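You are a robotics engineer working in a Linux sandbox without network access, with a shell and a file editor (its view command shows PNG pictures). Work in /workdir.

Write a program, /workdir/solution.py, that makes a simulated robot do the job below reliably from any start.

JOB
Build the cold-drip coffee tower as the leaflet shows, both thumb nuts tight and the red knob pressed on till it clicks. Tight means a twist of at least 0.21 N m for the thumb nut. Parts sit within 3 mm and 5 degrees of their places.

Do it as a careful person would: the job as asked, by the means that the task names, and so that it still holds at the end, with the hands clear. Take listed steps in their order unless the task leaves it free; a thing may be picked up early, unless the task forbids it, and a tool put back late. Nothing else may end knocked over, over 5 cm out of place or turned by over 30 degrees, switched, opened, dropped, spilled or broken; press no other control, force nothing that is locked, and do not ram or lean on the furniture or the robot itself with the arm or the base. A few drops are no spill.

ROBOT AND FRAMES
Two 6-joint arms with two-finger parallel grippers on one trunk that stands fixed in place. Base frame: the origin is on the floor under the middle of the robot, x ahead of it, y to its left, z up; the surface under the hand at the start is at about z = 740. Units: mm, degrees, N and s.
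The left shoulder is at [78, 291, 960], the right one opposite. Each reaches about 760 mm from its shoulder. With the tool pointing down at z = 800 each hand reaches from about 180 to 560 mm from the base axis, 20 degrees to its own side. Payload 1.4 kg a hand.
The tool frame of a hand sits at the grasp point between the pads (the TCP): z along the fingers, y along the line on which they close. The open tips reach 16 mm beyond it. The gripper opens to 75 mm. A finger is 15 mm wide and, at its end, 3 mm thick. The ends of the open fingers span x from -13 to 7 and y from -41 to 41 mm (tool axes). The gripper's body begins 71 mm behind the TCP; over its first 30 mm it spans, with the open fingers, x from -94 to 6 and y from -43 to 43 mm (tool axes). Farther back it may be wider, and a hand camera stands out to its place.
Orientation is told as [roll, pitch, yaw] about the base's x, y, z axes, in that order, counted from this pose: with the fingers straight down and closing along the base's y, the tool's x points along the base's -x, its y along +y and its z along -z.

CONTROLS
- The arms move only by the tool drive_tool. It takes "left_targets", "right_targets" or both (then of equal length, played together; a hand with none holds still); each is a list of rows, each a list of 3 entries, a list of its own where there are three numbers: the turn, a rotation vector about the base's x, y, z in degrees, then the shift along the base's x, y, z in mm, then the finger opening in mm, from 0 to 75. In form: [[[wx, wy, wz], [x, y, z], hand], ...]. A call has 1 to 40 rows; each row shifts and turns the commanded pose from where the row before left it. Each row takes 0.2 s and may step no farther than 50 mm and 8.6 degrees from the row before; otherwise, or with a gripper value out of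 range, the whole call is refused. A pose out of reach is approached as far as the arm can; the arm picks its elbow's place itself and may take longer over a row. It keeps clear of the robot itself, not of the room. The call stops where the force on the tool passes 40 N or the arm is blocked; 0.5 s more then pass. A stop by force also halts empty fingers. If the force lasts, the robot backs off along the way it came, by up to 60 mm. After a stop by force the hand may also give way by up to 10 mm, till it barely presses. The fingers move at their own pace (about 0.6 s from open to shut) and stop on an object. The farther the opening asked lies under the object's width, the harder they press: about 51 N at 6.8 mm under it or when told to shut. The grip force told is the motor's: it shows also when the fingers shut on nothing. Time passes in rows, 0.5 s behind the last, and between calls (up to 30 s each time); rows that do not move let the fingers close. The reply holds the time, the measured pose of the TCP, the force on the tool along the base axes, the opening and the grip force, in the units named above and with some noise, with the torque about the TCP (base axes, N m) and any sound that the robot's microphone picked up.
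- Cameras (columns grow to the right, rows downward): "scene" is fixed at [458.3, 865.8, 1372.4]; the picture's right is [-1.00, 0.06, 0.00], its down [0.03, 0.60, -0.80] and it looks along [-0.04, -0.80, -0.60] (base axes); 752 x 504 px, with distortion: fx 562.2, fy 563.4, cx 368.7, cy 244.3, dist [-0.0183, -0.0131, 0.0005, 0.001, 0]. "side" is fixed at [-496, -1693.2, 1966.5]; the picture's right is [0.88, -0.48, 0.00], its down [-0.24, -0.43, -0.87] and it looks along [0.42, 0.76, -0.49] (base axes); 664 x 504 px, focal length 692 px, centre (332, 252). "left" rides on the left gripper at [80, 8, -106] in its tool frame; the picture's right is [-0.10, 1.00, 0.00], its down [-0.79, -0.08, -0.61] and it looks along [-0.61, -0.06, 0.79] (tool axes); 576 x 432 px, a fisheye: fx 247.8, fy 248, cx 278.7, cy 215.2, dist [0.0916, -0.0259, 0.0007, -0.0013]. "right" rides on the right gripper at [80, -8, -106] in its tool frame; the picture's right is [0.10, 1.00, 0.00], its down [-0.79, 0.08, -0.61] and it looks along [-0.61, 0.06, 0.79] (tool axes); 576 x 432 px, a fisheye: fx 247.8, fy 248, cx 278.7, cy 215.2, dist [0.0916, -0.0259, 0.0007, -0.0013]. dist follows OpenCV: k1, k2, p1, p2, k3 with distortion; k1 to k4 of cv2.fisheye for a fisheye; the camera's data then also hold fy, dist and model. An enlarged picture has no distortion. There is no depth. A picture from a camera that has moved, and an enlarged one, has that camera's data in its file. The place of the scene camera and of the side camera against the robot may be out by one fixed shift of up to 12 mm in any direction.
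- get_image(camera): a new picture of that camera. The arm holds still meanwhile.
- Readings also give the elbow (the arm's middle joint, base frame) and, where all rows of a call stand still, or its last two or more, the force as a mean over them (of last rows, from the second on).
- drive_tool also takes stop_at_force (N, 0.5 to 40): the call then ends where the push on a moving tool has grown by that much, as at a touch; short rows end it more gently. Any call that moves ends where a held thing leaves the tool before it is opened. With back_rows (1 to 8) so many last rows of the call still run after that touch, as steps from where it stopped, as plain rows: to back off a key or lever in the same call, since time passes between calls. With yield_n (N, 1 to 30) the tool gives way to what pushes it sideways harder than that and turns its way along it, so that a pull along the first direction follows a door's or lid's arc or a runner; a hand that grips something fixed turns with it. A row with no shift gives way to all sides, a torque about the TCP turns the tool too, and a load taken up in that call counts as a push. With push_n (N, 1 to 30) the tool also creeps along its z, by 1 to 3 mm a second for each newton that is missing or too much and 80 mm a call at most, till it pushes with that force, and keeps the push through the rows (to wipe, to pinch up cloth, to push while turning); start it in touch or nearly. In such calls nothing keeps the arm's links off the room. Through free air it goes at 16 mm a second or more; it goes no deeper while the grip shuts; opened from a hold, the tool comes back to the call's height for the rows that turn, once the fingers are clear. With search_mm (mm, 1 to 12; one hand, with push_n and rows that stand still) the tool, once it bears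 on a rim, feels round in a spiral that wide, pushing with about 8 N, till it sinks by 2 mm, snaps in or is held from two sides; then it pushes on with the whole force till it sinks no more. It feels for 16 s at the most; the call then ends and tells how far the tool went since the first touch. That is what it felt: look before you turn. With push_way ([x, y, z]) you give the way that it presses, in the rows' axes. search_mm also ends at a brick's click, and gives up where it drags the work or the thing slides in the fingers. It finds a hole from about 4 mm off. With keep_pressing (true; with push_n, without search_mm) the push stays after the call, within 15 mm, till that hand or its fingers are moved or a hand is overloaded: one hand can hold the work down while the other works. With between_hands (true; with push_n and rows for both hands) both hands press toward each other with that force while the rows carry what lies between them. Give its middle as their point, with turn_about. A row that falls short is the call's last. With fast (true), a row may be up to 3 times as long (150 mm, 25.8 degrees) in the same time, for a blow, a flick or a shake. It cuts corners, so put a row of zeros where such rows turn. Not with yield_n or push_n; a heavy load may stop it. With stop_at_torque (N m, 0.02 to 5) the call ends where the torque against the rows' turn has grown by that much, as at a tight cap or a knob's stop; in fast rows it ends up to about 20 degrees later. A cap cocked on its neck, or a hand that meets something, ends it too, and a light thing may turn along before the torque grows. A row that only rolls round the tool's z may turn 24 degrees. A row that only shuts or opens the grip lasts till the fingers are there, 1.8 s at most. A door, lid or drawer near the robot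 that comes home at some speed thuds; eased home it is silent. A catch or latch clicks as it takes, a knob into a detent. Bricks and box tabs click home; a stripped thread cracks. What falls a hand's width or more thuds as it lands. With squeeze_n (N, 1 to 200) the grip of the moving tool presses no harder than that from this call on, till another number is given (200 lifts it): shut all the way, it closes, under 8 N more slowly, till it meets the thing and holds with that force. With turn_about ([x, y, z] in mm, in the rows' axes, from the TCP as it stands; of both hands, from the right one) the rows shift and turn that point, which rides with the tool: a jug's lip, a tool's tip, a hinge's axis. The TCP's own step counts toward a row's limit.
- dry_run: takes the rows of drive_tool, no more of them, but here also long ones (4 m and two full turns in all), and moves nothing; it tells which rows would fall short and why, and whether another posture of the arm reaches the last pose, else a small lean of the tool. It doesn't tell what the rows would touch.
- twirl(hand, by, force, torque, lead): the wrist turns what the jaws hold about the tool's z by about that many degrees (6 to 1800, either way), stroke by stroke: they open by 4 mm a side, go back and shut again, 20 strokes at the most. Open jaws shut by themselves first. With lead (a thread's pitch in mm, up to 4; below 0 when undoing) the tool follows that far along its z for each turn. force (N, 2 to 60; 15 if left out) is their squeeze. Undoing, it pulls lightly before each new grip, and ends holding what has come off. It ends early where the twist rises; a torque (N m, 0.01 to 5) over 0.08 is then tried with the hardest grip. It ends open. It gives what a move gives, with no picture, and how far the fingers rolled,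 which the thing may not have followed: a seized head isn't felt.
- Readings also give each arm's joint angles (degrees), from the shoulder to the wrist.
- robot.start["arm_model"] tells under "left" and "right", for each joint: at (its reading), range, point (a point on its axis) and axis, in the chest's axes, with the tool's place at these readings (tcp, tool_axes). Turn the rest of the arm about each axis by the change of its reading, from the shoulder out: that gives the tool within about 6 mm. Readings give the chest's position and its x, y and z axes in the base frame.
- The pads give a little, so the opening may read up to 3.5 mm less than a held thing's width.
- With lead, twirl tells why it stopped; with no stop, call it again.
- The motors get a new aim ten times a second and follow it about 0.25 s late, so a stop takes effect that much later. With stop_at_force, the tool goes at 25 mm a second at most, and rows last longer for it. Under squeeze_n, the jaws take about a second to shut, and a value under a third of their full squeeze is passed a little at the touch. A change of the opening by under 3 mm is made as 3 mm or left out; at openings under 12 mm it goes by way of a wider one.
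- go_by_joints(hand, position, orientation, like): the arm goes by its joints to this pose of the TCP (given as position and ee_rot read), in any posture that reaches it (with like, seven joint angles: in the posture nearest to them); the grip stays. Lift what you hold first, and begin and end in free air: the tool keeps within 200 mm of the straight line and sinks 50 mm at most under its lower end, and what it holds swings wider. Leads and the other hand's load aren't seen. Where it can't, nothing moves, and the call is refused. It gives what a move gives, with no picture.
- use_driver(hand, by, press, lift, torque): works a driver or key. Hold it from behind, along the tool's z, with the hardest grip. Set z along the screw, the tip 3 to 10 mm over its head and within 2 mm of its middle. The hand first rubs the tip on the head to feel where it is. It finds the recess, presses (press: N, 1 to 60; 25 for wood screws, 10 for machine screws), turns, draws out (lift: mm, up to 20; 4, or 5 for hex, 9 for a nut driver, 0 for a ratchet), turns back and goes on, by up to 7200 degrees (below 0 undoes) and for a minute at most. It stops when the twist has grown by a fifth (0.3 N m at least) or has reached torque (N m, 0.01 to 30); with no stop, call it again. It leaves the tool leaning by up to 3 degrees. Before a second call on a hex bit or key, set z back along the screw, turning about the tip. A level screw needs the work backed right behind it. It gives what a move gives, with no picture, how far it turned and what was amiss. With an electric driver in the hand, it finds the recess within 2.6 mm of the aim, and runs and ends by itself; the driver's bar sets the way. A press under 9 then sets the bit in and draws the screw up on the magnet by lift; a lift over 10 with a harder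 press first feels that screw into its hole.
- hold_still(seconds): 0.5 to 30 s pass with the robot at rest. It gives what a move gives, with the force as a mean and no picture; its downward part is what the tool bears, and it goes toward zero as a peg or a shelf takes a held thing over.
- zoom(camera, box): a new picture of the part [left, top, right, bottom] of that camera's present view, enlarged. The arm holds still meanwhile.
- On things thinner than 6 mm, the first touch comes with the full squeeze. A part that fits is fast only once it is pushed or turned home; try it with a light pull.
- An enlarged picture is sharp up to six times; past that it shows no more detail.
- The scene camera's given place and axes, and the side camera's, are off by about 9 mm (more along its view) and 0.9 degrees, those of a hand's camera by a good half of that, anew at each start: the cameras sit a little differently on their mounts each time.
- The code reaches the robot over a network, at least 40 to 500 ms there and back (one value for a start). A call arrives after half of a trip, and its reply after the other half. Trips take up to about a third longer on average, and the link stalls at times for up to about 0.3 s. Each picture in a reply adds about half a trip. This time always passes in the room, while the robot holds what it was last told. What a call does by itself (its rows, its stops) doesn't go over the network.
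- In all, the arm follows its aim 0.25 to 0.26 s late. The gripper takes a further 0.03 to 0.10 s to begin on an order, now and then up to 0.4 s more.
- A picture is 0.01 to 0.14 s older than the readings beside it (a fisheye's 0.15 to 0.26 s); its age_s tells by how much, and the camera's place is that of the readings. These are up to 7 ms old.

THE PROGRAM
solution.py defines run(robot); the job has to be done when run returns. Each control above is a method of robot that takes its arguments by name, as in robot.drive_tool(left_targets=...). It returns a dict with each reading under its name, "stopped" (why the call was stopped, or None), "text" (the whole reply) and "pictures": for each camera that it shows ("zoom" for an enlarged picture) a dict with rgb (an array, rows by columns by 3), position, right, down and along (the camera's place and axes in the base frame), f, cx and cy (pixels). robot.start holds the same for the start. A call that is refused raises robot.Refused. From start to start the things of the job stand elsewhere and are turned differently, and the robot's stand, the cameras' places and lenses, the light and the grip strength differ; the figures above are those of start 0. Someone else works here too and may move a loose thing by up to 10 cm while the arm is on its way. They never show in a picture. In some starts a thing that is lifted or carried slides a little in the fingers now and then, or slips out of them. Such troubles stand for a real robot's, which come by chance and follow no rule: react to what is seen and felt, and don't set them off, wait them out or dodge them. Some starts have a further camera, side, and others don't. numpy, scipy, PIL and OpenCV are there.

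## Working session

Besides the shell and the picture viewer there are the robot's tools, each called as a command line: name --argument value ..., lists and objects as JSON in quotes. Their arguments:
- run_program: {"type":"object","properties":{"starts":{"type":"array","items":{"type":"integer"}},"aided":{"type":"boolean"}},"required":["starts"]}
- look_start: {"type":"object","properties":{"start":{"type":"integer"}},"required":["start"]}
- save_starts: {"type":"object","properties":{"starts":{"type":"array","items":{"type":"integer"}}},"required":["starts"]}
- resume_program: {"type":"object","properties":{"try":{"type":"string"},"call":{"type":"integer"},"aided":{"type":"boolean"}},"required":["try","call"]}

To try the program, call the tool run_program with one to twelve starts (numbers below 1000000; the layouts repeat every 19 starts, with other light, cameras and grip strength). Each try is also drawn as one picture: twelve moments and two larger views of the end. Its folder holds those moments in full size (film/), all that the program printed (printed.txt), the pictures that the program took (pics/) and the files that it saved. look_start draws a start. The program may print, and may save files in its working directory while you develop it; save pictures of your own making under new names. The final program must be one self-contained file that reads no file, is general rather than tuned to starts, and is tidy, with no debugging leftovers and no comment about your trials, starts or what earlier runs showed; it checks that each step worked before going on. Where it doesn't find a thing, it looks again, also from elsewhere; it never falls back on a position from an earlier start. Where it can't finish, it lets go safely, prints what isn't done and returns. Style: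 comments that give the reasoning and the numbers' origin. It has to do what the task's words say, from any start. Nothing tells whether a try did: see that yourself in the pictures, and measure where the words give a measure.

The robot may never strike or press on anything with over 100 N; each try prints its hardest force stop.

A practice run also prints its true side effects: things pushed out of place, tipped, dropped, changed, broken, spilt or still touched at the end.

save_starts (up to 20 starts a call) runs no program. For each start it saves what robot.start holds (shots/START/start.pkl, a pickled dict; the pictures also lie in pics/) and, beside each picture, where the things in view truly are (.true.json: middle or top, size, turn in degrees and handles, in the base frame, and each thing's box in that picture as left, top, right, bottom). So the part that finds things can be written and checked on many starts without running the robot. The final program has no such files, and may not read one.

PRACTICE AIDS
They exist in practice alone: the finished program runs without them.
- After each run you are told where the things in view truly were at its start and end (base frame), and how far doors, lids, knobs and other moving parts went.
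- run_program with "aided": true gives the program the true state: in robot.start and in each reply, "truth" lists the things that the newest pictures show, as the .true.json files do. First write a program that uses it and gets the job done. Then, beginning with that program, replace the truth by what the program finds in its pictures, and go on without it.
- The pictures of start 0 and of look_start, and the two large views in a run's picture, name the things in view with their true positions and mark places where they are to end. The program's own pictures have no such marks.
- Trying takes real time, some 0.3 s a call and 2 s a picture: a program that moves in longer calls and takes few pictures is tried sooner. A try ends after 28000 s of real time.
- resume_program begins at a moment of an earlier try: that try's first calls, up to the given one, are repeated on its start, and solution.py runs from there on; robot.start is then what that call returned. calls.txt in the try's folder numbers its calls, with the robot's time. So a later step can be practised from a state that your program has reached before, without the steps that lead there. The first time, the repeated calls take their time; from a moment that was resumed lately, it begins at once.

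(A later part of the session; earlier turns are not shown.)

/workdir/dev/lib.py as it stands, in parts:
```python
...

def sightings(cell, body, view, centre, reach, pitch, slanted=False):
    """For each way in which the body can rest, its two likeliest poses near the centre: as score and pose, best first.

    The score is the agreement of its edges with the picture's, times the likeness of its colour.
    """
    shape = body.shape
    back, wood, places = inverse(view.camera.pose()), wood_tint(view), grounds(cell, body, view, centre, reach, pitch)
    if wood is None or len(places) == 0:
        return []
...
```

```bash
cd /workdir; for s in 110 112 115; do echo "== $s"; grep -E "TROUBLE|found|take miss|closed|STOPPED|  v .* valve" runs/055_start$s/log.txt | cut -c1-150 | head -70; done
```

```text
== 110
[44 t67 r221]   v 35 L valve ok q0.90 s2.6 n123 d[ 0.1 -5.   3.4] [ 0.5 -0.2 -1.6]
[46 t70 r223]   v 36 L valve ok q0.89 s2.1 n128 d[-2.5 -1.3 -0.9] [-0.2  0.1 -0.1]
[47 t72 r224] take miss [-1.16  0.6  -7.51]
[48 t74 r225] take miss [ 1.57 -0.62  0.56]
[49 t75 r226] take miss [ 1.86 -0.02  1.27]
[51 t79 r228] closed 6.6 [ 2.72 -0.59 -0.45 -0.07 -0.29  0.1 ]
[61 t105 r256]   v 38 L valve ok q0.92 s0.9 n190 d[ 2.7 -1.6 -0.5] [-0.3 -0.6 -0.1]
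[61 t105 r256]   v 39 L valve ok q0.77 s1.3 n111 d[-1.   0.3 -1.1] [-0.7 -1.4  0.1]
[61 t105 r256] found valve [392.93 111.74 774.92] 103 truth [([405.0, 105.0, 764.0], -104.0, 101)] base [([365.0, 100.0, 852.0], -98.0, 0)]
[64 t117 r263]   v 40 L valve ok q0.80 s2.4 n179 d[-0.4 -4.1  6.6] [-1.3 -1.  -7.3]
[68 t123 r266]   v 41 L valve ok q0.82 s1.4 n187 d[0.3 1.2 2.3] [-0.2 -0.1  1.6]
[71 t127 r269] take miss [-0.12 -0.15 -8.72]
[72 t129 r269] take miss [ 3.   -2.05  0.86]
[73 t131 r270] take miss [-0.42  0.48  0.72]
[74 t133 r271] closed 0.0 [ 0.49  0.45 -0.69  0.6  -0.73 -0.36]
[76 t136 r273] TROUBLE valve the fingers did not close well on the valve truth [([405.0, 105.0, 764.0], -103.0, 101)] base [([365.0, 100.0, 852.0], -9
[82 t154 r290]   v 43 L valve ok q0.95 s1.1 n190 d[ 3.  -1.9 -0.5] [-0.5 -0.9 -0.1]
[82 t154 r290]   v 44 L valve ok q0.79 s1.2 n112 d[-0.6  1.  -2.1] [-0.5 -0.6  3. ]
[82 t154 r290] found valve [396.02 112.94 774.5 ] 103 truth [([405.0, 105.0, 764.0], -103.0, 101)] base [([365.0, 100.0, 852.0], -98.0, 0)]
[85 t164 r297]   v 45 L valve ok q0.85 s1.8 n180 d[-0.7 -4.4  3.9] [-1.7 -0.7  2.2]
[88 t168 r300]   v 46 L valve ok q0.82 s0.9 n189 d[ 1.  -0.4  1.3] [-0.   0.2 -3. ]
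[91 t172 r302] take miss [-0.65  0.58 -7.16]
[92 t174 r304] take miss [-2.45  0.87 -4.93]
[93 t176 r304] take miss [ 1.37 -1.41  1.01]
[95 t179 r306] closed 0.0 [ 1.25  0.38 -0.01  0.18 -0.61 -0.07]
[97 t182 r308] TROUBLE valve the fingers did not close well on the valve truth [([405.0, 105.0, 764.0], -103.0, 101)] base [([365.0, 100.0, 852.0], -9
[103 t201 r331]   v 48 L valve ok q0.63 s3.7 n112 d[-5.3 -1.5  3.7] [14.9 -4.   3.6]
[103 t201 r331]   v 49 L valve BAD q0.30 s4.1 n146 d[-3.3  0.6  0.1] [ -6.1   3.  -12. ]
[117 t251 r375]   v 55 L valve ok q0.76 s3.5 n96 d[ 5.1 -3.7  0.6] [ 7.2 15.  -1.4]
[117 t251 r375]   v 56 L valve ok q0.98 s1.2 n57 d[-1.5 -2.5 -0.2] [ 0.3 -0.4 -3.4]
[138 t340 r463] TROUBLE valve test limit truth [([405.0, 105.0, 764.0], -103.0, 101)] base [([365.0, 100.0, 852.0], -98.0, 0)]
[138 t340 r463] TROUBLE valve GIVEN UP truth [([405.0, 105.0, 764.0], -103.0, 101)] base [([365.0, 100.0, 852.0], -98.0, 0)]
== 112
[44 t64 r120]   v 35 L valve ok q0.92 s2.4 n134 d[-2.6 -5.4  4. ] [ 0.2 -0.3 -1.4]
[46 t67 r123]   v 36 L valve ok q0.91 s1.7 n110 d[-1.9  0.3 -1.4] [-0.2  0.1  0.3]
[49 t71 r126] take miss [ -1.32   1.91 -10.14]
[50 t73 r126] take miss [ 0.41 -0.38  1.31]
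[51 t74 r127] take miss [ 0.31 -0.28  0.81]
[52 t76 r130] closed 6.6 [-0.9  -0.08 -0.14 -0.06 -0.89  0.15]
[63 t111 r165]   v 38 R valve ok q0.91 s1.8 n135 d[-3.2  0.5 -1.7] [ 0.3 -0.7  0. ]
[63 t111 r166]   v 39 R valve ok q0.96 s2.0 n134 d[ 0.5 -1.9 -4.5] [ 0.2  0.9 -0.1]
[63 t111 r166] found valve [ 443.84 -296.69  745.99] 90 truth [([438.0, -295.0, 744.0], -81.0, 90)] base [([437.0, -130.0, 852.0], -90.0, 0)]
[66 t122 r185]   v 40 R valve ok q0.88 s2.1 n188 d[-2.9  1.3  1.6] [-0.1 -0.5  0.2]
[69 t126 r188]   v 41 R valve ok q0.89 s2.2 n190 d[-0.9 -2.1  0.3] [ 0.4 -0.  -0.2]
[70 t128 r189] take miss [-0.54 -0.29 -7.83]
[71 t129 r190] take miss [ 0.87 -0.3  -0.05]
[72 t131 r191] STOPPED drive_tool stopped in row 1 (right hand): the held thing left the tool; the commanded pose is now the measured one
[72 t131 r191] closed 0.0 [-0.75 -0.43  0.32 -0.17 -0.89  0.04]
[74 t134 r192] TROUBLE valve the fingers did not close well on the valve truth [([438.0, -296.0, 744.0], -81.0, 90)] base [([437.0, -130.0, 852.0], -9
[80 t147 r207]   v 43 R valve ok q0.85 s1.3 n166 d[-3.1  0.3  2.1] [ 0.6 -0.9  0.2]
[80 t147 r207]   v 44 R valve ok q0.92 s0.8 n124 d[ 0.1 -0.8 -1. ] [-0.3  1.1 -0.1]
[80 t147 r207] found valve [ 442.3  -298.36  744.56] 91 truth [([438.0, -296.0, 744.0], -81.0, 90)] base [([437.0, -130.0, 852.0], -90.0, 0)]
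[83 t158 r217]   v 45 R valve BAD q0.13 s1.8 n190 d[-0.2 -5.9 -0. ] [ 1.2 -0.2 -0.2]
[83 t158 r217]   v 45 R valve ok q0.46 s4.4 n190 d[ -1.2 -46.8   0.9] [ 1.5 -0.2 -1.6]
[83 t158 r217]   v 45 R valve ok q0.94 s1.5 n171 d[-2.1 -2.   3. ] [-1.9 -0.4 -0.9]
[83 t158 r217] TROUBLE valve the valve has been moved truth [([452.0, -346.0, 744.0], 99.0, 90)] base [([437.0, -130.0, 852.0], -90.0, 0)]
[86 t167 r228]   v 46 R valve ok q0.88 s1.2 n186 d[-0.9 -2.4  2. ] [ 0.2  0.2 -0.1]
[88 t170 r230]   v 47 R valve ok q0.90 s0.7 n190 d[-0.4 -0.6  0.2] [ 0.1  0.3 -0. ]
[89 t171 r231] take miss [ 1.02 -0.19 -7.05]
[90 t173 r232] take miss [-2.2   0.37 -0.6 ]
[91 t174 r232] take miss [0.89 0.3  1.12]
[93 t178 r234] closed 0.0 [ 1.39  0.52 -0.23  0.28 -0.48 -0.03]
[95 t181 r236] TROUBLE valve the fingers did not close well on the valve truth [([451.0, -338.0, 744.0], 99.0, 90)] base [([437.0, -130.0, 852.0], -90
[95 t181 r236] TROUBLE valve GIVEN UP truth [([451.0, -338.0, 744.0], 99.0, 90)] base [([437.0, -130.0, 852.0], -90.0, 0)]
== 115
[44 t59 r111]   v 35 L valve ok q0.60 s3.0 n134 d[ 7.4 -9.3  3.9] [ 0.3 -0.2 -2.2]
[44 t59 r111]   v 35 L valve ok q0.59 s1.0 n134 d[ 8.2 -7.2  1.4] [ 0.1 -0.1 -1.9]
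[44 t59 r111]   v 35 L valve ok q0.81 s1.8 n141 d[-2.7 -8.7  4.3] [ 0.4 -0.3 -2.1]
[48 t64 r115]   v 36 L valve ok q0.87 s2.7 n112 d[-3.3  0.6 -0.2] [-0.   0.  -2.1]
[50 t67 r117] take miss [-0.12  0.49 -7.74]
[51 t68 r118] take miss [ 0.69  0.32 -1.35]
[52 t69 r119] take miss [-0.21  0.32 -0.24]
[53 t71 r121] closed 6.7 [ 0.4   0.13 -0.15 -0.1  -0.32 -0.03]
[64 t98 r154]   v 38 L valve ok q0.77 s2.5 n155 d[ 1.4  2.  -6.9] [-1.   3.4 -2.3]
[64 t98 r154]   v 39 L valve ok q0.80 s2.4 n116 d[ 0.8 -3.5  4.8] [ 0.5 -3.5 -0.8]
[64 t98 r154] found valve [406.48 132.51 742.1 ] 90 truth [([416.0, 136.0, 744.0], -169.0, 90)] base [([388.0, -67.0, 852.0], 94.0, 0)]
[67 t114 r183]   v 40 L valve ok q0.43 s1.2 n179 d[1.1 3.7 0.7] [ 0.4  0.  -0.9]
[67 t114 r183]   v 40 L valve ok q0.89 s2.8 n179 d[-5.3  3.5  3.1] [0.2 0.2 0.5]
[67 t114 r184]   v 40 L valve ok q0.88 s1.5 n185 d[-2.6 -0.2 -0.6] [-0.   0.1 -0.2]
[70 t118 r186]   v 41 L valve ok q0.89 s0.7 n196 d[-0.8  0.2  0.4] [ 0.2  0.  -0.1]
[71 t119 r187] take miss [ 0.19 -0.37 -8.64]
[72 t121 r188] take miss [-0.57  0.12 -0.15]
[73 t122 r189] closed 6.1 [ 0.24 -0.53  0.14 -0.72 -0.42  0.26]
[75 t124 r191]   v 42 L valve ok q0.77 s1.5 n99 d[ 0.6 -0.3 -0.3] [-0.2  2.4 -0. ]
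[76 t132 r201] STOPPED drive_tool stopped in row 19 (left hand): the held thing left the tool; the commanded pose is now the measured one
[76 t132 r201] TROUBLE valve the valve slipped out of the fingers truth [([413.0, 208.0, 753.0], -101.0, 85)] base [([388.0, -67.0, 852.0], 94.0, 0)]
[86 t154 r228]   v 46 L valve ok q0.90 s1.1 n149 d[-0.4 -1.8  1.6] [-4.2  0.7  0.1]
[86 t154 r228]   v 47 L valve ok q0.85 s3.2 n117 d[-0.4 -5.9 -3.5] [-3.1  2.   5. ]
[86 t154 r228] found valve [401.42 207.83 755.29] 77 truth [([412.0, 209.0, 751.0], -74.0, 81)] base [([388.0, -67.0, 852.0], 94.0, 0)]
[89 t163 r234]   v 48 L valve ok q0.45 s3.4 n185 d[ 2.3 -3.1  0.5] [ -3.1   1.5 -13.2]
[89 t163 r234]   v 48 L valve ok q0.51 s0.7 n185 d[-0.6 -2.7  1.9] [-3.   0.9 -0. ]
[89 t163 r234]   v 48 L valve ok q0.47 s3.5 n185 d[ 2.1 -0.6 -0.2] [ -0.5   1.8 -16.7]
[91 t165 r235] TROUBLE valve the valve is not where it was truth [([412.0, 209.0, 751.0], -74.0, 81)] base [([388.0, -67.0, 852.0], 94.0, 0)]
[97 t182 r251]   v 50 L valve BAD q0.53 s1.7 n72 d[-1.4  2.1 -0.7] [-6.  -4.1 -0. ]
[97 t182 r251]   v 51 L valve ok q0.88 s2.5 n91 d[4.1 0.5 1.6] [3.1 3.6 4.7]
[101 t193 r263]   v 52 L valve ok q0.94 s2.8 n86 d[-4.5  1.6 -2. ] [-4.7 -6.8  2.7]
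[101 t193 r263]   v 53 L valve ok q0.80 s1.9 n164 d[-2.5  2.1 -0.9] [ 1.7 -1.5 -1.4]
[101 t193 r263] found valve [400.2  208.47 754.13] 81 truth [([412.0, 209.0, 751.0], -74.0, 81)] base [([388.0, -67.0, 852.0], 94.0, 0)]
[104 t203 r269]   v 54 L valve ok q0.80 s1.2 n168 d[-2.7  0.2  0.3] [-0.2  0.4  0.1]
[107 t206 r272]   v 55 L valve ok q0.77 s1.5 n166 d[-0.2  0.4  1.6] [ 0.1  0.  -0.2]
[108 t208 r273] take miss [ 0.23 -1.63 -8.42]
[109 t209 r274] take miss [-0.99  0.8  -2.09]
[110 t211 r275] take miss [-0.96  0.24 -1.85]
[112 t213 r278] closed 6.9 [-1.1  -1.05  0.68 -0.66 -0.98 -1.26]
[115 t221 r286]   v 56 L valve ok q0.84 s1.8 n127 d[-0.7  0.4 -0.5] [ 0.1  1.5 -0. ]
[119 t228 r291] STOPPED drive_tool stopped in row 5 (left hand): the force on the tool changed by as much as was asked; the commanded pose now lies on
[122 t231 r294]   v 57 L valve ok q0.79 s2.5 n183 d[ 3.9 -0.7  4.7] [-0.1 -0.9 -0. ]
[125 t234 r297]   v 58 L valve ok q0.85 s0.6 n170 d[0.  0.8 0.4] [ 0.  -0.1  0.1]
[127 t236 r299]   v 59 L valve ok q0.82 s1.3 n166 d[-0.7 -0.9 -1.2] [-0.   0.3  0.1]
[128 t238 r300] take miss [-0.36  0.04 -7.81]
[129 t239 r301] take miss [ 1.33 -0.14  1.26]
[130 t240 r302] take miss [-0.41 -0.3  -0.11]
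[131 t242 r303] closed 6.9 [ 0.31 -0.4  -0.14 -0.02 -0.84 -0.16]
[141 t264 r327]   v 61 L valve ok q0.94 s1.5 n124 d[-0.7  1.7  4.8] [0.2 0.2 0.1]
[141 t264 r327]   v 62 L valve ok q0.83 s3.7 n123 d[3.4 0.3 1.3] [-2.2  1.9 10.9]
[141 t264 r327] found valve [549.18   2.44 741.45] 92 truth [([560.0, 6.0, 744.0], -60.0, 90)] base [([388.0, -67.0, 852.0], 94.0, 0)]
[145 t284 r342]   v 63 R valve ok q0.90 s3.3 n204 d[-5.9  0.5  5.1] [ 2.6 -1.6 -1. ]
[149 t289 r345]   v 64 R valve ok q0.90 s0.8 n207 d[0.7 0.1 1.1] [ 0.  -0.4  0.3]
[151 t291 r346] take miss [ 0.25  0.44 -6.92]
[152 t293 r347] take miss [-0.17  0.21 -0.14]
[153 t295 r348] closed 0.0 [ 0.11  0.26  0.1  -0.04 -0.43 -0.19]
[155 t297 r349] TROUBLE valve the fingers did not close well on the valve truth [([561.0, 6.0, 744.0], -60.0, 90)] base [([388.0, -67.0, 852.0], 94.0,
[162 t320 r368]   v 66 L valve ok q0.94 s0.8 n123 d[ 0.7 -0.7 -1. ] [-0.4 -2.6 -0.3]
[162 t320 r368]   v 67 L valve ok q0.90 s2.9 n123 d[3.2 1.7 1.4] [-2.2  1.8  2.3]
[166 t331 r378]   v 68 L valve ok q0.83 s0.8 n154 d[0.6 1.2 2.2] [ 0.  -1.8  0. ]
[166 t331 r378]   v 69 L valve BAD q0.34 s5.3 n118 d[ 1.2 -3.  -7.2] [ 0.1  1.9 12.4]
[166 t331 r378] found valve [542.95  11.1  757.77] 73 truth [([561.0, 6.0, 744.0], -60.0, 90)] base [([388.0, -67.0, 852.0], 94.0, 0)]
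[170 t348 r387]   v 70 R valve BAD q0.71 s6.2 n204 d[ 1.6 -5.9  3. ] [-13.3   5.3   2.5]
[170 t348 r387]   v 70 R valve ok q0.64 s3.1 n204 d[ 5.3 -4.6  8.3] [-12.2   0.5  -5.5]
[170 t348 r388]   v 70 R valve ok q0.84 s0.8 n207 d[-0.9  0.4 -0.5] [-0.5  1.3 -1.7]
[174 t353 r391]   v 71 R valve BAD q0.78 s5.9 n207 d[-1.   2.6 -0.5] [-4.   2.6  0.1]
[174 t353 r391]   v 71 R valve ok q0.77 s1.1 n207 d[-2.7  2.1  0.2] [-3.4  0.1  1.4]
[174 t353 r391]   v 71 R valve ok q0.79 s2.0 n207 d[ 1.6  0.3 -6.4] [-0.3  0.9 -3. ]
[175 t355 r392] take miss [ 0.92  0.71 -7.15]
[176 t356 r393] take miss [0.71 0.79 1.31]
```

```bash
cd /workdir; for s in 110 111 112 113 114 115; do echo "== $s"; grep -E "tip|found|sighting" runs/055_start$s/log.txt | cut -c1-60 | sed -e 's/ t[0-9]* r[0-9]*\]/]/' | tr '\n' ' ' | sed -e 's/sighting/\nsighting/g' | sed -e 's/\[[0-9]*\] tip//g' | cut -c1-330; echo; done; grep -h "   w " runs/055_start11[134]/log.txt | awk '{print $5,$6}' | sort | uniq -c | sort -k3 -n | tr '\n' ';'
```

```text
== 110
[57] 
sighting valve [358.1  101.75 761.8 ] 90 0.33  [1.18]  [0.83 0.49]  [0.22 0.35]  [0.03 0.12]  [-0.01  0.2 ]  [0.21 0.22]  [0.28 0.41]  [0.33]  [-0.16 -0.2 ]  [-0.17 -0.36]  [ 0.11 -0.13]  [0.26]  [0.89 0.42] [61] found valve [392.93 111.74 774.92] 103 truth  [61] pick up valve 0 (Grip(tilt=5, tip=1, pad=(1.5 [78] 
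sighting valve [356.27 107.9  761.8 ] 90 0.32  [0.74 0.31]  [0.01 0.51]  [-0.63]  [-0.03  0.26]  [0.31]  [-0.   -0.22]  [-0.17 -0.33]  [0.15 0.25]  [0.83 0.54] [82] found valve [396.02 112.94 774.5 ] 103 truth  [82] pick up valve 0 (Grip(tilt=5, tip=1, pad=(1.5 [99] 
sighting valve [313.71 102.1  743.8 ] 90 0.35  [-0.11  0.46]  [0.55 0.53]  []  []  [ 0.12 -0.19]  [0.02 0.09]  [-0.64 -0.15]  [-0.06  0.57]  [-0.29  0.12]  [-0.    0.55]  [0.76 0.46]  [ 0.68 -0.1 ]  []  [-0.01 -0.4 ]  [-0.3   0.51] [103] 
sighting valve [357.37 102.36 761.8 ] 90 0.3  [ 0.79 -0.46]  [-0.47  0.42]  [0.19 0.37]  [0.32]  [-0.24 -0.19]  [-0.07 -0.27]  [-0.02  0.04] [109] 
sighting valve [321.54 152.77 743.8 ] 90 0.3  [0.94 0.36]  [0.2  0.54]  []  [0.21 0.44]  [0.4  0.03]  []  [ 0.07 -0.04]  [-0.04  0.02]  [0.49 0.36]  [0.01 0.31]  [0.02 0.41]  []  []  []  []  []  []  [] [113] 
sighting valve [339.62  92.36 758.  ] 0 0.2  [-0.22 -0.12]  [0.08 0.05]  [0.42 0.61]  [0.   1.17]  [ 0.37 -0.07]  [0.34 0.69]  [0.16]  [-0.04]  [-0.14 -0.05]  [0.07 0.36]  []  [-0.31  0.24]  []  []  []  []  []  [0.16] [117] 
sighting valve [330.62 194.36 740.  ] 0 0.17  [-0.45  0.35]  [0.43 0.88]  [0.33 0.61]  [0.28 0.18]  [-0.46 -0.  ]  [-0.09 -0.15]  [0.31 0.17]  [0.74 0.4 ] [121] 
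sighting valve [375.62 134.36 758.  ] 0 0.16  [-0.08  0.11]  [ 0.04 -0.11]  [ 0.98 -0.32]  [0.21 0.69]  [-0.12 -0.25]  [ 0.16 -0.27]  [0.03 0.31]  [-0.51 -0.48] [127] 
sighting valve [158.92 215.98 743.8 ] 90 0.3  [-0.64 -0.33] [138] 
sighting valve [166.03 193.87 743.8 ] 90 0.2 

== 111
[57] 
sighting valve [ 272.85 -224.45  743.8 ] 90 0.  [ 0.45 -0.14]  [-0.21  0.69]  [0.48 0.51]  [-0.06 -0.41]  [0.68 0.76]  [ 0.14 -0.07]  [0.84 0.91] [61] found valve [ 314.83 -188.73  745.4 ] 89 trut [61] pick up valve 0 (Grip(tilt=5, tip=1, pad=(1.5 [72] meeting [371.28 -76.04 907.25] [ 15.04  26.85 [95] 
sighting valve [511.45 294.89 753.8 ] 90 0.38  [-0.23 -0.43]  [-0.07 -0.44]  [0.13 1.13]  [-0.85 -0.17]  [-0.75  1.09]  [0.15]  [0.11 1.15]  [-0.72 -0.5 ]  [-0.89 -0.14] [99] 
sighting valve [588.95 395.48 753.8 ] 90 0.32  [-0.37 -0.56]  [0.44 1.08]  [-0.34 -0.95]  [-0.34 -0.48]  [0.37 0.76]  [-0.69  0.8 ]  [0.16]  []  [-0.18]  []  [-0.55]  [0.36 0.64] [103] found valve [552.26 343.67 752.43] 92 truth  [103] relocate short 2 [555.09 323.56] [440. 200.] [123] relocate long 1 [541.09 370.87] [400. 240.]
sighting valve [303.81  -5.48 743.8 ] 90 0.5  [ 0.21 -0.46]  [0.64]  [0.42 1.13]  [0.29 0.92]  [-0.14  0.69]  [0.46 0.93]  [-0.14 -0.26]  [ 0.4 -0.8]  [0.22 0.65] [188] 
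sighting valve [454.75 -24.08 761.79] 90 0.4  [0.26 0.27]  [0.45 0.42]  []  []  [ 0.23 -0.09]  [0.14 0.33]  [-1.3  -0.36]  [-1.18 -0.52]  [-0.33]  [1.49]  [ 0.02 -0.16]  [-0.86 -0.36] [193] 
sighting valve [299.72   5.77 740.  ] 0 0.31  [0.95 0.33]  []  [0.34 1.15]  [-0.19]  []  [1.4  0.45]  [0.01]  []  [0.7  0.77]  [-0.22 -0.74]  [1.17 0.41] [198] found valve [313.14  38.36 748.28] 89 truth  [198] pick up valve 0 (Grip(tilt=5, tip=1, pad=(1. [209] meeting [538.91  54.22 892.45] [ 26.61  47.7 

== 112
[59] 
sighting valve [ 398.12 -304.42  743.8 ] 90 0  [0.92 1.19]  [-0.14 -0.36]  [0.49 0.09]  [0.93 1.19]  [0.14 0.68]  [0.31 0.74]  [ 0.03 -0.22]  [ 0.19 -0.05]  [ 0.15 -0.04]  [1.04 1.19] [63] found valve [ 443.84 -296.69  745.99] 90 trut [63] pick up valve 0 (Grip(tilt=20, tip=1, pad=(1. [76] 
sighting valve [ 397.55 -301.74  743.8 ] 90 0  [1.39 1.04]  [0.11 0.07]  [0.12 0.75]  [0.18 0.67]  [1.28 1.05]  [0.51 0.52]  [-0.2  -0.14]  [-0.06 -0.04]  [-0.   -0.24]  [-0.08 -0.06]  [-0.11 -0.34]  [1.05 0.95] [80] found valve [ 442.3  -298.36  744.56] 91 trut [80] pick up valve 0 (Grip(tilt=20, tip=1, pad=(1. [83] pick up val

== 113
[59] 
sighting valve [ 389.49 -148.19  743.8 ] 90 0  [1.04 0.94]  [0.7  0.16]  [0.44 0.13]  [1.28 1.23]  [-0.09 -0.07]  [-0.23 -0.21]  [-0.13  0.34]  [ 0.04 -0.06]  [1.25 0.93] [63] found valve [ 429.88 -144.46  745.76] 90 trut [63] pick up valve 0 (Grip(tilt=5, tip=1, pad=(1.5 [78] meeting [429.48 194.47 860.47] [ 49.94  48.69 [100] 
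sighting valve [397.78 211.89 743.8 ] 90 0.4  []  [0.23 0.07]  [ 0.13 -0.59]  [-0.    0.29]  [-0.25 -0.42]  [0.24]  [0.59 1.07]  []  []  [-0.13]  [ 0.03 -0.12]  [0.67 0.95] [104] found valve [419.19 170.29 763.98] 94 truth  [104] pick up valve 0 (Grip(tilt=42, tip=1, pad=(1 [118] meeting [ 350.26 -185.89  871.11] [-60.71  4 [142
sighting valve [ 383.35 -194.48  743.8 ] 90   [0.87 1.13]  [0.77 0.19]  [1.06 1.18]  [-0.26  0.14]  [0.2  0.53]  [-0.04 -0.15]  [-0.41  0.04]  [-0.16  0.05]  [0.05 0.16]  [0.96 1.12] [146] found valve [ 424.49 -204.07  745.95] 90 tru [146] pick up valve 0 (Grip(tilt=5, tip=1, pad=(1. [156] meeting [ 511.29 -200.9   889.57] [  3.

== 114
[59] 
sighting valve [365.91  71.36 757.99] 0 0.47  [0.59 0.32]  [0.43]  []  [ 0.07 -0.16]  [0.85 1.19]  [0.33]  [0.04 1.04]  [-0.05  0.11]  [-0.3  -0.04]  [1.12 1.17] [63] found valve [366.65  67.4  768.63] 85 truth [( [63] pick up valve 0 (Grip(tilt=5, tip=1, pad=(1.5, [75] meeting [381.42 206.04 913.26] [  3.21  18.26 [99] 
sighting valve [430.58 135.76 743.8 ] 90 0.28  [-0.65 -0.73]  [0.72 0.68]  [ 0.08 -0.09]  [0.43 0.14]  [ 0.28 -0.07]  [1.2  0.22]  [0.6  0.14]  []  [-0.11  0.21]  [0.16]  [0.62 0.83]  []  [ 0.1  -0.24] [105] 
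sighting valve [327.11  57.68 761.79] 90 0.3  [0.48 0.26]  [0.58 0.63]  []  [-1.04 -0.39]  [0.9  0.39]  [0.16 0.4 ]  [-0.25] [109] 
sighting valve [331.21  -8.44 761.79] 90 0.3  [0.28 0.07]  [-0.11 -0.03]  [0.22]  [0.1  0.77]  []  [ 1.02 -0.01]  [ 1.04 -0.02]  [-0.2  -0.12] [113] 
sighting valve [364.18  27.7  757.99] 0 0.17  [0.61 0.46]  [0.67 0.58]  [0.01 0.15]  [0.07 0.42]  [-0.19 -0.26]  [0.64 0.65]  [-0.2  0.8]  [-0.44  0.42]  [-0.31 -0.28]  [-0.46]  [-0.55 -0.35]  [-0.65 -0.2 ]  [ 0.07 -0.22] [119] 
sighting valve [433.46   4.05 761.79] 90 0.3  [-0.11 -0.07]  [-0.16  0.4 ]  [0.43 0.49]  [ 0.12 -0.1 ]  [0.17 0.92]  [0.44 0.39]  []  [0.63 0.4 ]  [0.09]  [0.09] [127] 
sighting valve [244.59 291.51 743.8 ] 90 0.7  [0.71 0.92]  []  []  [0.39 1.39]  [0.73 1.24]  []  [-0.4   0.36]  []  [-0.43  0.13]  [-1.1  -0.24]  [-0.25 -0.09]  [-0.09 -0.81]  [1.17 1.49] [131] found valve [287.43 311.39 746.2 ] 91 truth  [131] pick up valve 0 (Grip(tilt=-10, tip=1, pad=( [143] meeting [ 531.65 -147.21  871.62] 
sighting valve [341.53  34.71 761.79] 90 0.6  [0.2  0.12]  [ 0.63 -0.16]  [0.72 0.04]  [0.61 0.92]  [ 0.11 -0.04]  [ 0.01 -0.21]  [0.03 1.13]  [0.94 0.07]  [ 0.78 -0.58]  [ 0.09 -0.1 ]  [-0.58 -0.58]  [0.8  1.05] [171] found valve [337.64  79.8  763.06] 89 truth  [171] relocate valve [338.79  31.32] [500. -20.] 0 

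== 115
[60] 
sighting valve [414.96  88.56 743.8 ] 90 0.63  [ 0.58 -0.01]  [ 0.61 -0.33]  [-0.64 -0.27]  [0.37 0.78]  [0.64 0.67]  [-0.01 -0.  ]  [0.32 0.67] [64] found valve [406.48 132.51 742.1 ] 90 truth [( [64] pick up valve 0 (Grip(tilt=5, tip=1, pad=(1.5, [75] meeting [442.84 212.22 875.26] [ -3.23  15.66 [78] 
sighting valve [354.47 171.38 743.8 ] 90 0.57  []  []  [0.99 1.13]  [0.46 0.38]  [-0.14 -0.11]  [-0.33  0.16]  [-0.25  0.7 ]  [0.56 0.26]  [0.2  0.97]  [-0.25  0.04]  [] [82] 
sighting valve [375.78 193.6  743.8 ] 90 0.5  [0.48 0.48]  [0.64 1.06]  [0.56 0.9 ]  [0.74 0.75]  [-0.27  0.05]  [0.7  0.16]  []  [0.66 0.79]  [0.18 0.99]  []  [0.78 1.1 ] [86] found valve [401.42 207.83 755.29] 77 truth [ [86] relocate valve [442.73 230.95] [420. 200.] 0. [93] 
sighting valve [345.57 178.99 743.8 ] 90 0.55  [0.38 0.63]  [ 0.34 -0.36]  [0.46 0.72]  []  []  [-0.07  0.95]  [1.32 0.96]  [ 0.26 -0.26]  [0.46 0.66]  [-0.21 -0.19]  [-0.1   0.06] [97] 
sighting valve [455.34 254.58 743.8 ] 90 0.47  [0.65 0.81]  []  [0.52]  [ 0.01 -0.21]  [-0.47  0.18]  [0.8  1.18]  [0.82 1.12] [101] found valve [400.2  208.47 754.13] 81 truth  [101] relocate valve [440.62 234.19] [420. 200.] 0 [137] 
sighting valve [582.84  31.24 743.8 ] 90 0.6  [0.44 0.57]  []  [ 0.36 -0.36]  [0.53 0.65]  [0.02 0.19]  [0.61 1.11]  [0.2  0.25]  [-0.07 -0.02]  [-0.22 -0.16]  [0.78 1.1 ] [141] found valve [549.18   2.44 741.45] 92 truth  [141] pick up valve 0 (Grip(tilt=32, tip=1, pad=(1 [158] 
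sighting valve [582.17  33.47 743.8 ] 90 0.6  [0.63 0.7 ]  [0.44 0.68]  [0.82 0.51]  [0.27 0.03]  [0.87 0.86]  []  [ 0.28 -0.09]  [-0.17 -0.19]  [] [162] 
sighting valve [609.17  48.47 743.8 ] 90 0.4  []  [0.23 0.37]  [0.59 1.28]  []  [ 0.25 -0.18]  []  []  []  [-0.04  0.23]  []  [-0.27 -0.13]  [-0.41 -0.11]  [0.92 1.22] [166] found valve [542.95  11.1  757.77] 73 truth  [166] pick up valve 0 (Grip(tilt=42, tip=1, pad=(1 [184] 
sighting valve [492.57 -33.63 743.8 ] 90 0.6  [0.31 0.02]  []  [ 0.42 -0.13]  []  [-0.13 -0.32]  [0.02 0.12]  [-0.49  0.16]  [0.39 0.7 ]  [-0.18 -0.07]  [ 0.21 -0.19]  [0.81 0.83] [189] found valve [543.84  -3.67 744.94] 89 truth  [189] pick up valve 0 (Grip(tilt=32, tip=1, pad=(1 

      2 left 5.2;      2 right 6.2;     10 right 6.3;     12 left 6.3;      2 right 6.5;     14 right 6.6;     23 right 6.7;      2 right 6.8;     39 left 6.8;      2 right 6.9;      4 left 6.9;
```

```bash
cd /workdir; sed -n 30,78p dev/src/70_plan.py; for p in "111 188" "115 82" "115 97" "115 162" "110 109"; do set -- $p; echo "== $p"; grep -E "^\[$2 " runs/055_start$1/log.txt | cut -d']' -f2- | cut -c1-150 | awk '/examine/{printf "\n%s",$0;next}{printf " |%s",$0}' | grep -E "tip|  v " | cut -c1-330; echo; done
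```

```text
        return wrapped(yaw_of(part) + self.turn + np.array([0, 180]))


def grips(tilts, *rest):
    return [Grip(tilt, *rest) for tilt in tilts]


# Grips in order of preference. Tilting the hand lengthens its reach, and the camera under it sets
# the limit. A long spacer needs 65 degrees for the hand to pass beside the rod; at 27 the hand just
# fits between the rods over a shelf; a nut is turned about the upright hand's axis.
TIPS, PADS = (1.5, 0, 12), (-3, 0, 3)       # pad points for flat parts and for tall ones
GRIPS = {
    "long": grips((68, 74), 73, PADS, 18),
    "short": grips((45, 35, 55, 25, 68), 45, PADS, 18),
    "carafe": grips((25, 15), 60, PADS, 56),
    "cup": grips((45, 55, 35), 44, PADS, 56),
    "reservoir": grips((45, 55, 35, 25), 52, PADS, 56),
    "mesh": grips((24, 32), 19, TIPS, 13),
    "disc": grips((35, 42), 8.5, TIPS, 56),
    "collar": grips((30, 40, 15), 8.5, TIPS, 56),
    "lid": grips((32, 42), 8.5, TIPS, 56),
    "valve": grips((45, 55, 35), 77, (-1, 0, 7), 8),
    "knob": grips((25, 35, 42), 3, TIPS, 24),
    "nut": grips((0,), 4.5, (0, 0, 12), 28),
    "shelf": grips((27,), 2.5, TIPS, 56, (0, 0), 0),
}
# Further grips that only serve to bring a part within reach: flat ones for far parts, and ones that
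# lean back for parts close to the robot. A shelf can also be held between its middle hole and one end.
ANY_TILT = (20, 5, 42, 48, -10, -22)
FETCH = {
    "long": grips((50, 35, 20), 73, PADS, 18),
    "carafe": grips((40, 55, 65, 0, -15), 55, PADS, 56),
    "cup": grips((20, 5, 65, -15), 44, PADS, 56),
    "reservoir": grips((10, 65, -15), 52, PADS, 56),
    "mesh": grips((45, 10, 55, -10, -22), 19, TIPS, 13),
    "disc": grips(ANY_TILT, 8.5, TIPS, 56),
    "collar": grips(ANY_TILT, 8.5, TIPS, 56),
    "lid": grips(ANY_TILT, 8.5, TIPS, 56),
    "knob": grips(ANY_TILT, 3, TIPS, 24),
    "nut": grips(ANY_TILT, 4.5, TIPS, 28),
    "shelf": grips(ANY_TILT, 2.5, TIPS, 56, (0, 0), 0) + grips((42,), 2.5, TIPS, 56, (-40, 0), 0)
    + [Grip(tilt, 2.5, TIPS, 62, (0, side * 49), 90) for tilt in ANY_TILT for side in (1, -1)],
}


def usual_grips(body):
    return GRIPS[body.kind] + FETCH.get(body.kind, [])


== 111 188
 examine valve [329.02  90.05 743.8 ] 90 [(0.84, 125, 0.9, 1.3), (0.96, 95, 0.8, 2.2)] | tip [ 0.21 -0.46]
 examine valve [305.72  40.27 740.  ] 0 [(0.39, 107, 0.6, 0.6), (0.04, 123, 0.8, 0.3)] | tip [0.64]
 examine valve [303.26  -6.71 743.67] 75 [(0.72, 163, 1.0, 2.7), (0.8, 120, 1.0, 2.8)] | tip [0.42 1.13]
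 examine valve [300.81  -8.48 743.8 ] 90 [(0.93, 124, 0.8, 1.0), (0.93, 83, 0.7, 1.9)] | tip [0.29 0.92]
 examine valve [296.28 -15.06 743.67] 75 [(0.77, 159, 1.0, 2.2), (0.78, 131, 1.0, 1.3)] | tip [-0.14  0.69]
 examine valve [303.42  -3.51 743.8 ] 90 [(0.71, 135, 0.9, 2.0), (0.96, 90, 0.8, 2.9)] | tip [0.46 0.93]
 examine valve [322.63  86.03 743.8 ] 90 [(0.97, 114, 0.8, 1.2), (0.95, 87, 0.7, 1.4)] | tip [-0.14 -0.26]
 examine valve [316.06  98.9  755.74] 90 [(0.74, 149, 1.0, 2.9), (0.81, 131, 1.0, 2.9)] | tip [ 0.4 -0.8] |   v 68 L valve ok q0.94 s1.2 n135 d[-1.9 -0.1 -1.2] [-2.8 -2.   0.6] |   v 69 L valve ok q0.93 s3.1 n91 d[-2.1  3.2 -7.4] [0.9 2.8 0.4] | tip [0.22 0.65] | sighting valve [454.75 -24.08 761.79] 90 0.48

== 115 82
 examine valve [366.59 161.45 743.8 ] 90 [(0.11, 101, 0.8, 1.1), (0.44, 112, 0.9, 3.9)] | tip []
 examine valve [340.98 145.38 743.8 ] 90 [(0.56, 63, 0.5, 1.6), (0.61, 72, 0.6, 3.6)] | tip []
 examine valve [445.57 231.06 743.67] 75 [(0.44, 150, 1.0, 2.8), (0.39, 126, 1.0, 1.5)] | tip [0.99 1.13]
 examine valve [450.58 235.1  743.29] 60 [(0.82, 168, 1.0, 1.9), (0.12, 157, 1.0, 2.4)] | tip [0.46 0.38]
 examine valve [403.53 243.38 768.78] 105 [(0.28, 84, 0.6, 3.8), (0.48, 93, 0.7, 1.9)] | tip [-0.14 -0.11]
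 examine valve [426.03 263.38 768.78] 105 [(0.21, 119, 0.9, 3.4), (0.46, 143, 1.0, 2.6)] | tip [-0.33  0.16]
 examine valve [438.56 242.06 743.67] 75 [(0.83, 153, 1.0, 2.7), (0.87, 125, 1.0, 1.7)] | tip [-0.25  0.7 ]
 examine valve [358.96 182.83 755.35] 60 [(0.52, 161, 1.0, 2.3), (0.62, 192, 1.0, 2.3)] | tip [0.56 0.26]
 examine valve [439.29 225.68 743.8 ] 90 [(0.61, 96, 0.7, 3.7), (0.45, 102, 0.9, 2.7)] | tip [0.2  0.97]
 examine valve [416.9  205.76 743.8 ] 90 [(0.55, 58, 0.4, 0.5), (0.19, 62, 0.5, 2.1)] | tip [-0.25  0.04]
 examine valve [359.69 163.72 743.8 ] 90 [(0.75, 88, 0.7, 1.6), (0.8, 101, 0.8, 2.5)] | tip []

== 115 97
 examine valve [363.73 186.45 752.06] 0 [(0.09, 64, 0.4, 0.2), (0.27, 143, 0.7, 3.0)] | tip [0.38 0.63]
 examine valve [371.52 262.29 780.84] 105 [(0.5, 154, 1.0, 1.6), (0.44, 146, 1.0, 1.9)] | tip [ 0.34 -0.36]
 examine valve [366.27 169.47 755.73] 75 [(0.7, 159, 1.0, 1.4), (0.27, 140, 1.0, 2.5)] | tip [0.46 0.72]
 examine valve [355.86 181.34 743.8 ] 90 [(0.75, 78, 0.6, 3.2), (0.93, 91, 0.7, 2.4)] | tip []
 examine valve [378.73 186.45 740.  ] 0 [(0.18, 97, 0.7, 3.7), (0.26, 134, 0.7, 2.4)] | tip []
 examine valve [351.65 173.88 768.78] 105 [(0.76, 124, 1.0, 2.8), (0.64, 148, 1.0, 2.9)] | tip [-0.07  0.95]
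 examine valve [442.35 232.95 743.67] 75 [(0.9, 131, 1.0, 1.7), (0.57, 153, 1.0, 2.9)] | tip [1.32 0.96]
 examine valve [385.27 156.31 743.8 ] 90 [(0.62, 113, 1.0, 2.3), (0.18, 129, 1.0, 3.3)] | tip [ 0.26 -0.26]
 examine valve [437.6  233.57 743.8 ] 90 [(0.65, 72, 0.6, 2.1), (0.9, 91, 0.6, 2.7)] | tip [0.46 0.66]
 examine valve [407.6  212.57 755.86] 90 [(0.6, 90, 0.7, 3.8), (0.34, 166, 1.0, 3.8)] | tip [-0.21 -0.19] |   v 50 L valve BAD q0.53 s1.7 n72 d[-1.4  2.1 -0.7] [-6.  -4.1 -0. ] |   v 51 L valve ok q0.88 s2.5 n91 d[4.1 0.5 1.6] [3.1 3.6 4.7] | tip [-0.1   0.06] | sighting valve [455.34 254.58 743.8 ] 90 0.47

== 115 162
 examine valve [592.2   27.65 743.8 ] 90 [(0.94, 123, 1.0, 0.8), (0.93, 124, 1.0, 2.7)] | tip [0.63 0.7 ]
 examine valve [591.08  27.7  743.29] 60 [(0.76, 164, 1.0, 0.9), (0.78, 155, 1.0, 3.4)] | tip [0.44 0.68]
 examine valve [591.3   30.93 743.67] 75 [(0.92, 145, 1.0, 2.8), (0.23, 128, 1.0, 3.4)] | tip [0.82 0.51]
 examine valve [517.95  16.36 768.78] 105 [(0.83, 108, 0.8, 1.0), (0.89, 106, 0.8, 1.3)] | tip [0.27 0.03]
 examine valve [590.99  28.34 743.8 ] 90 [(0.93, 122, 1.0, 0.8), (0.93, 125, 1.0, 2.7)] | tip [0.87 0.86]
 examine valve [603.8   35.93 743.67] 75 [(0.86, 126, 0.9, 2.7), (0.31, 117, 0.9, 2.4)] | tip []
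 examine valve [506.01 -16.86 743.8 ] 90 [(0.97, 113, 0.9, 0.9), (0.92, 119, 0.9, 3.1)] | tip [ 0.28 -0.09]
 examine valve [507.22 -20.56 743.8 ] 90 [(0.95, 115, 1.0, 0.2), (0.88, 124, 0.9, 2.6)] | tip [-0.17 -0.19]
 examine valve [483.04 -39.19 743.8 ] 90 [(0.82, 119, 1.0, 4.1), (0.82, 129, 1.0, 4.7)] |   v 66 L valve ok q0.94 s0.8 n123 d[ 0.7 -0.7 -1. ] [-0.4 -2.6 -0.3] |   v 67 L valve ok q0.90 s2.9 n123 d[3.2 1.7 1.4] [-2.2  1.8  2.3] | tip [] | sighting valve [609.17  48.47 743.8 ] 90 0.42

== 110 109
```

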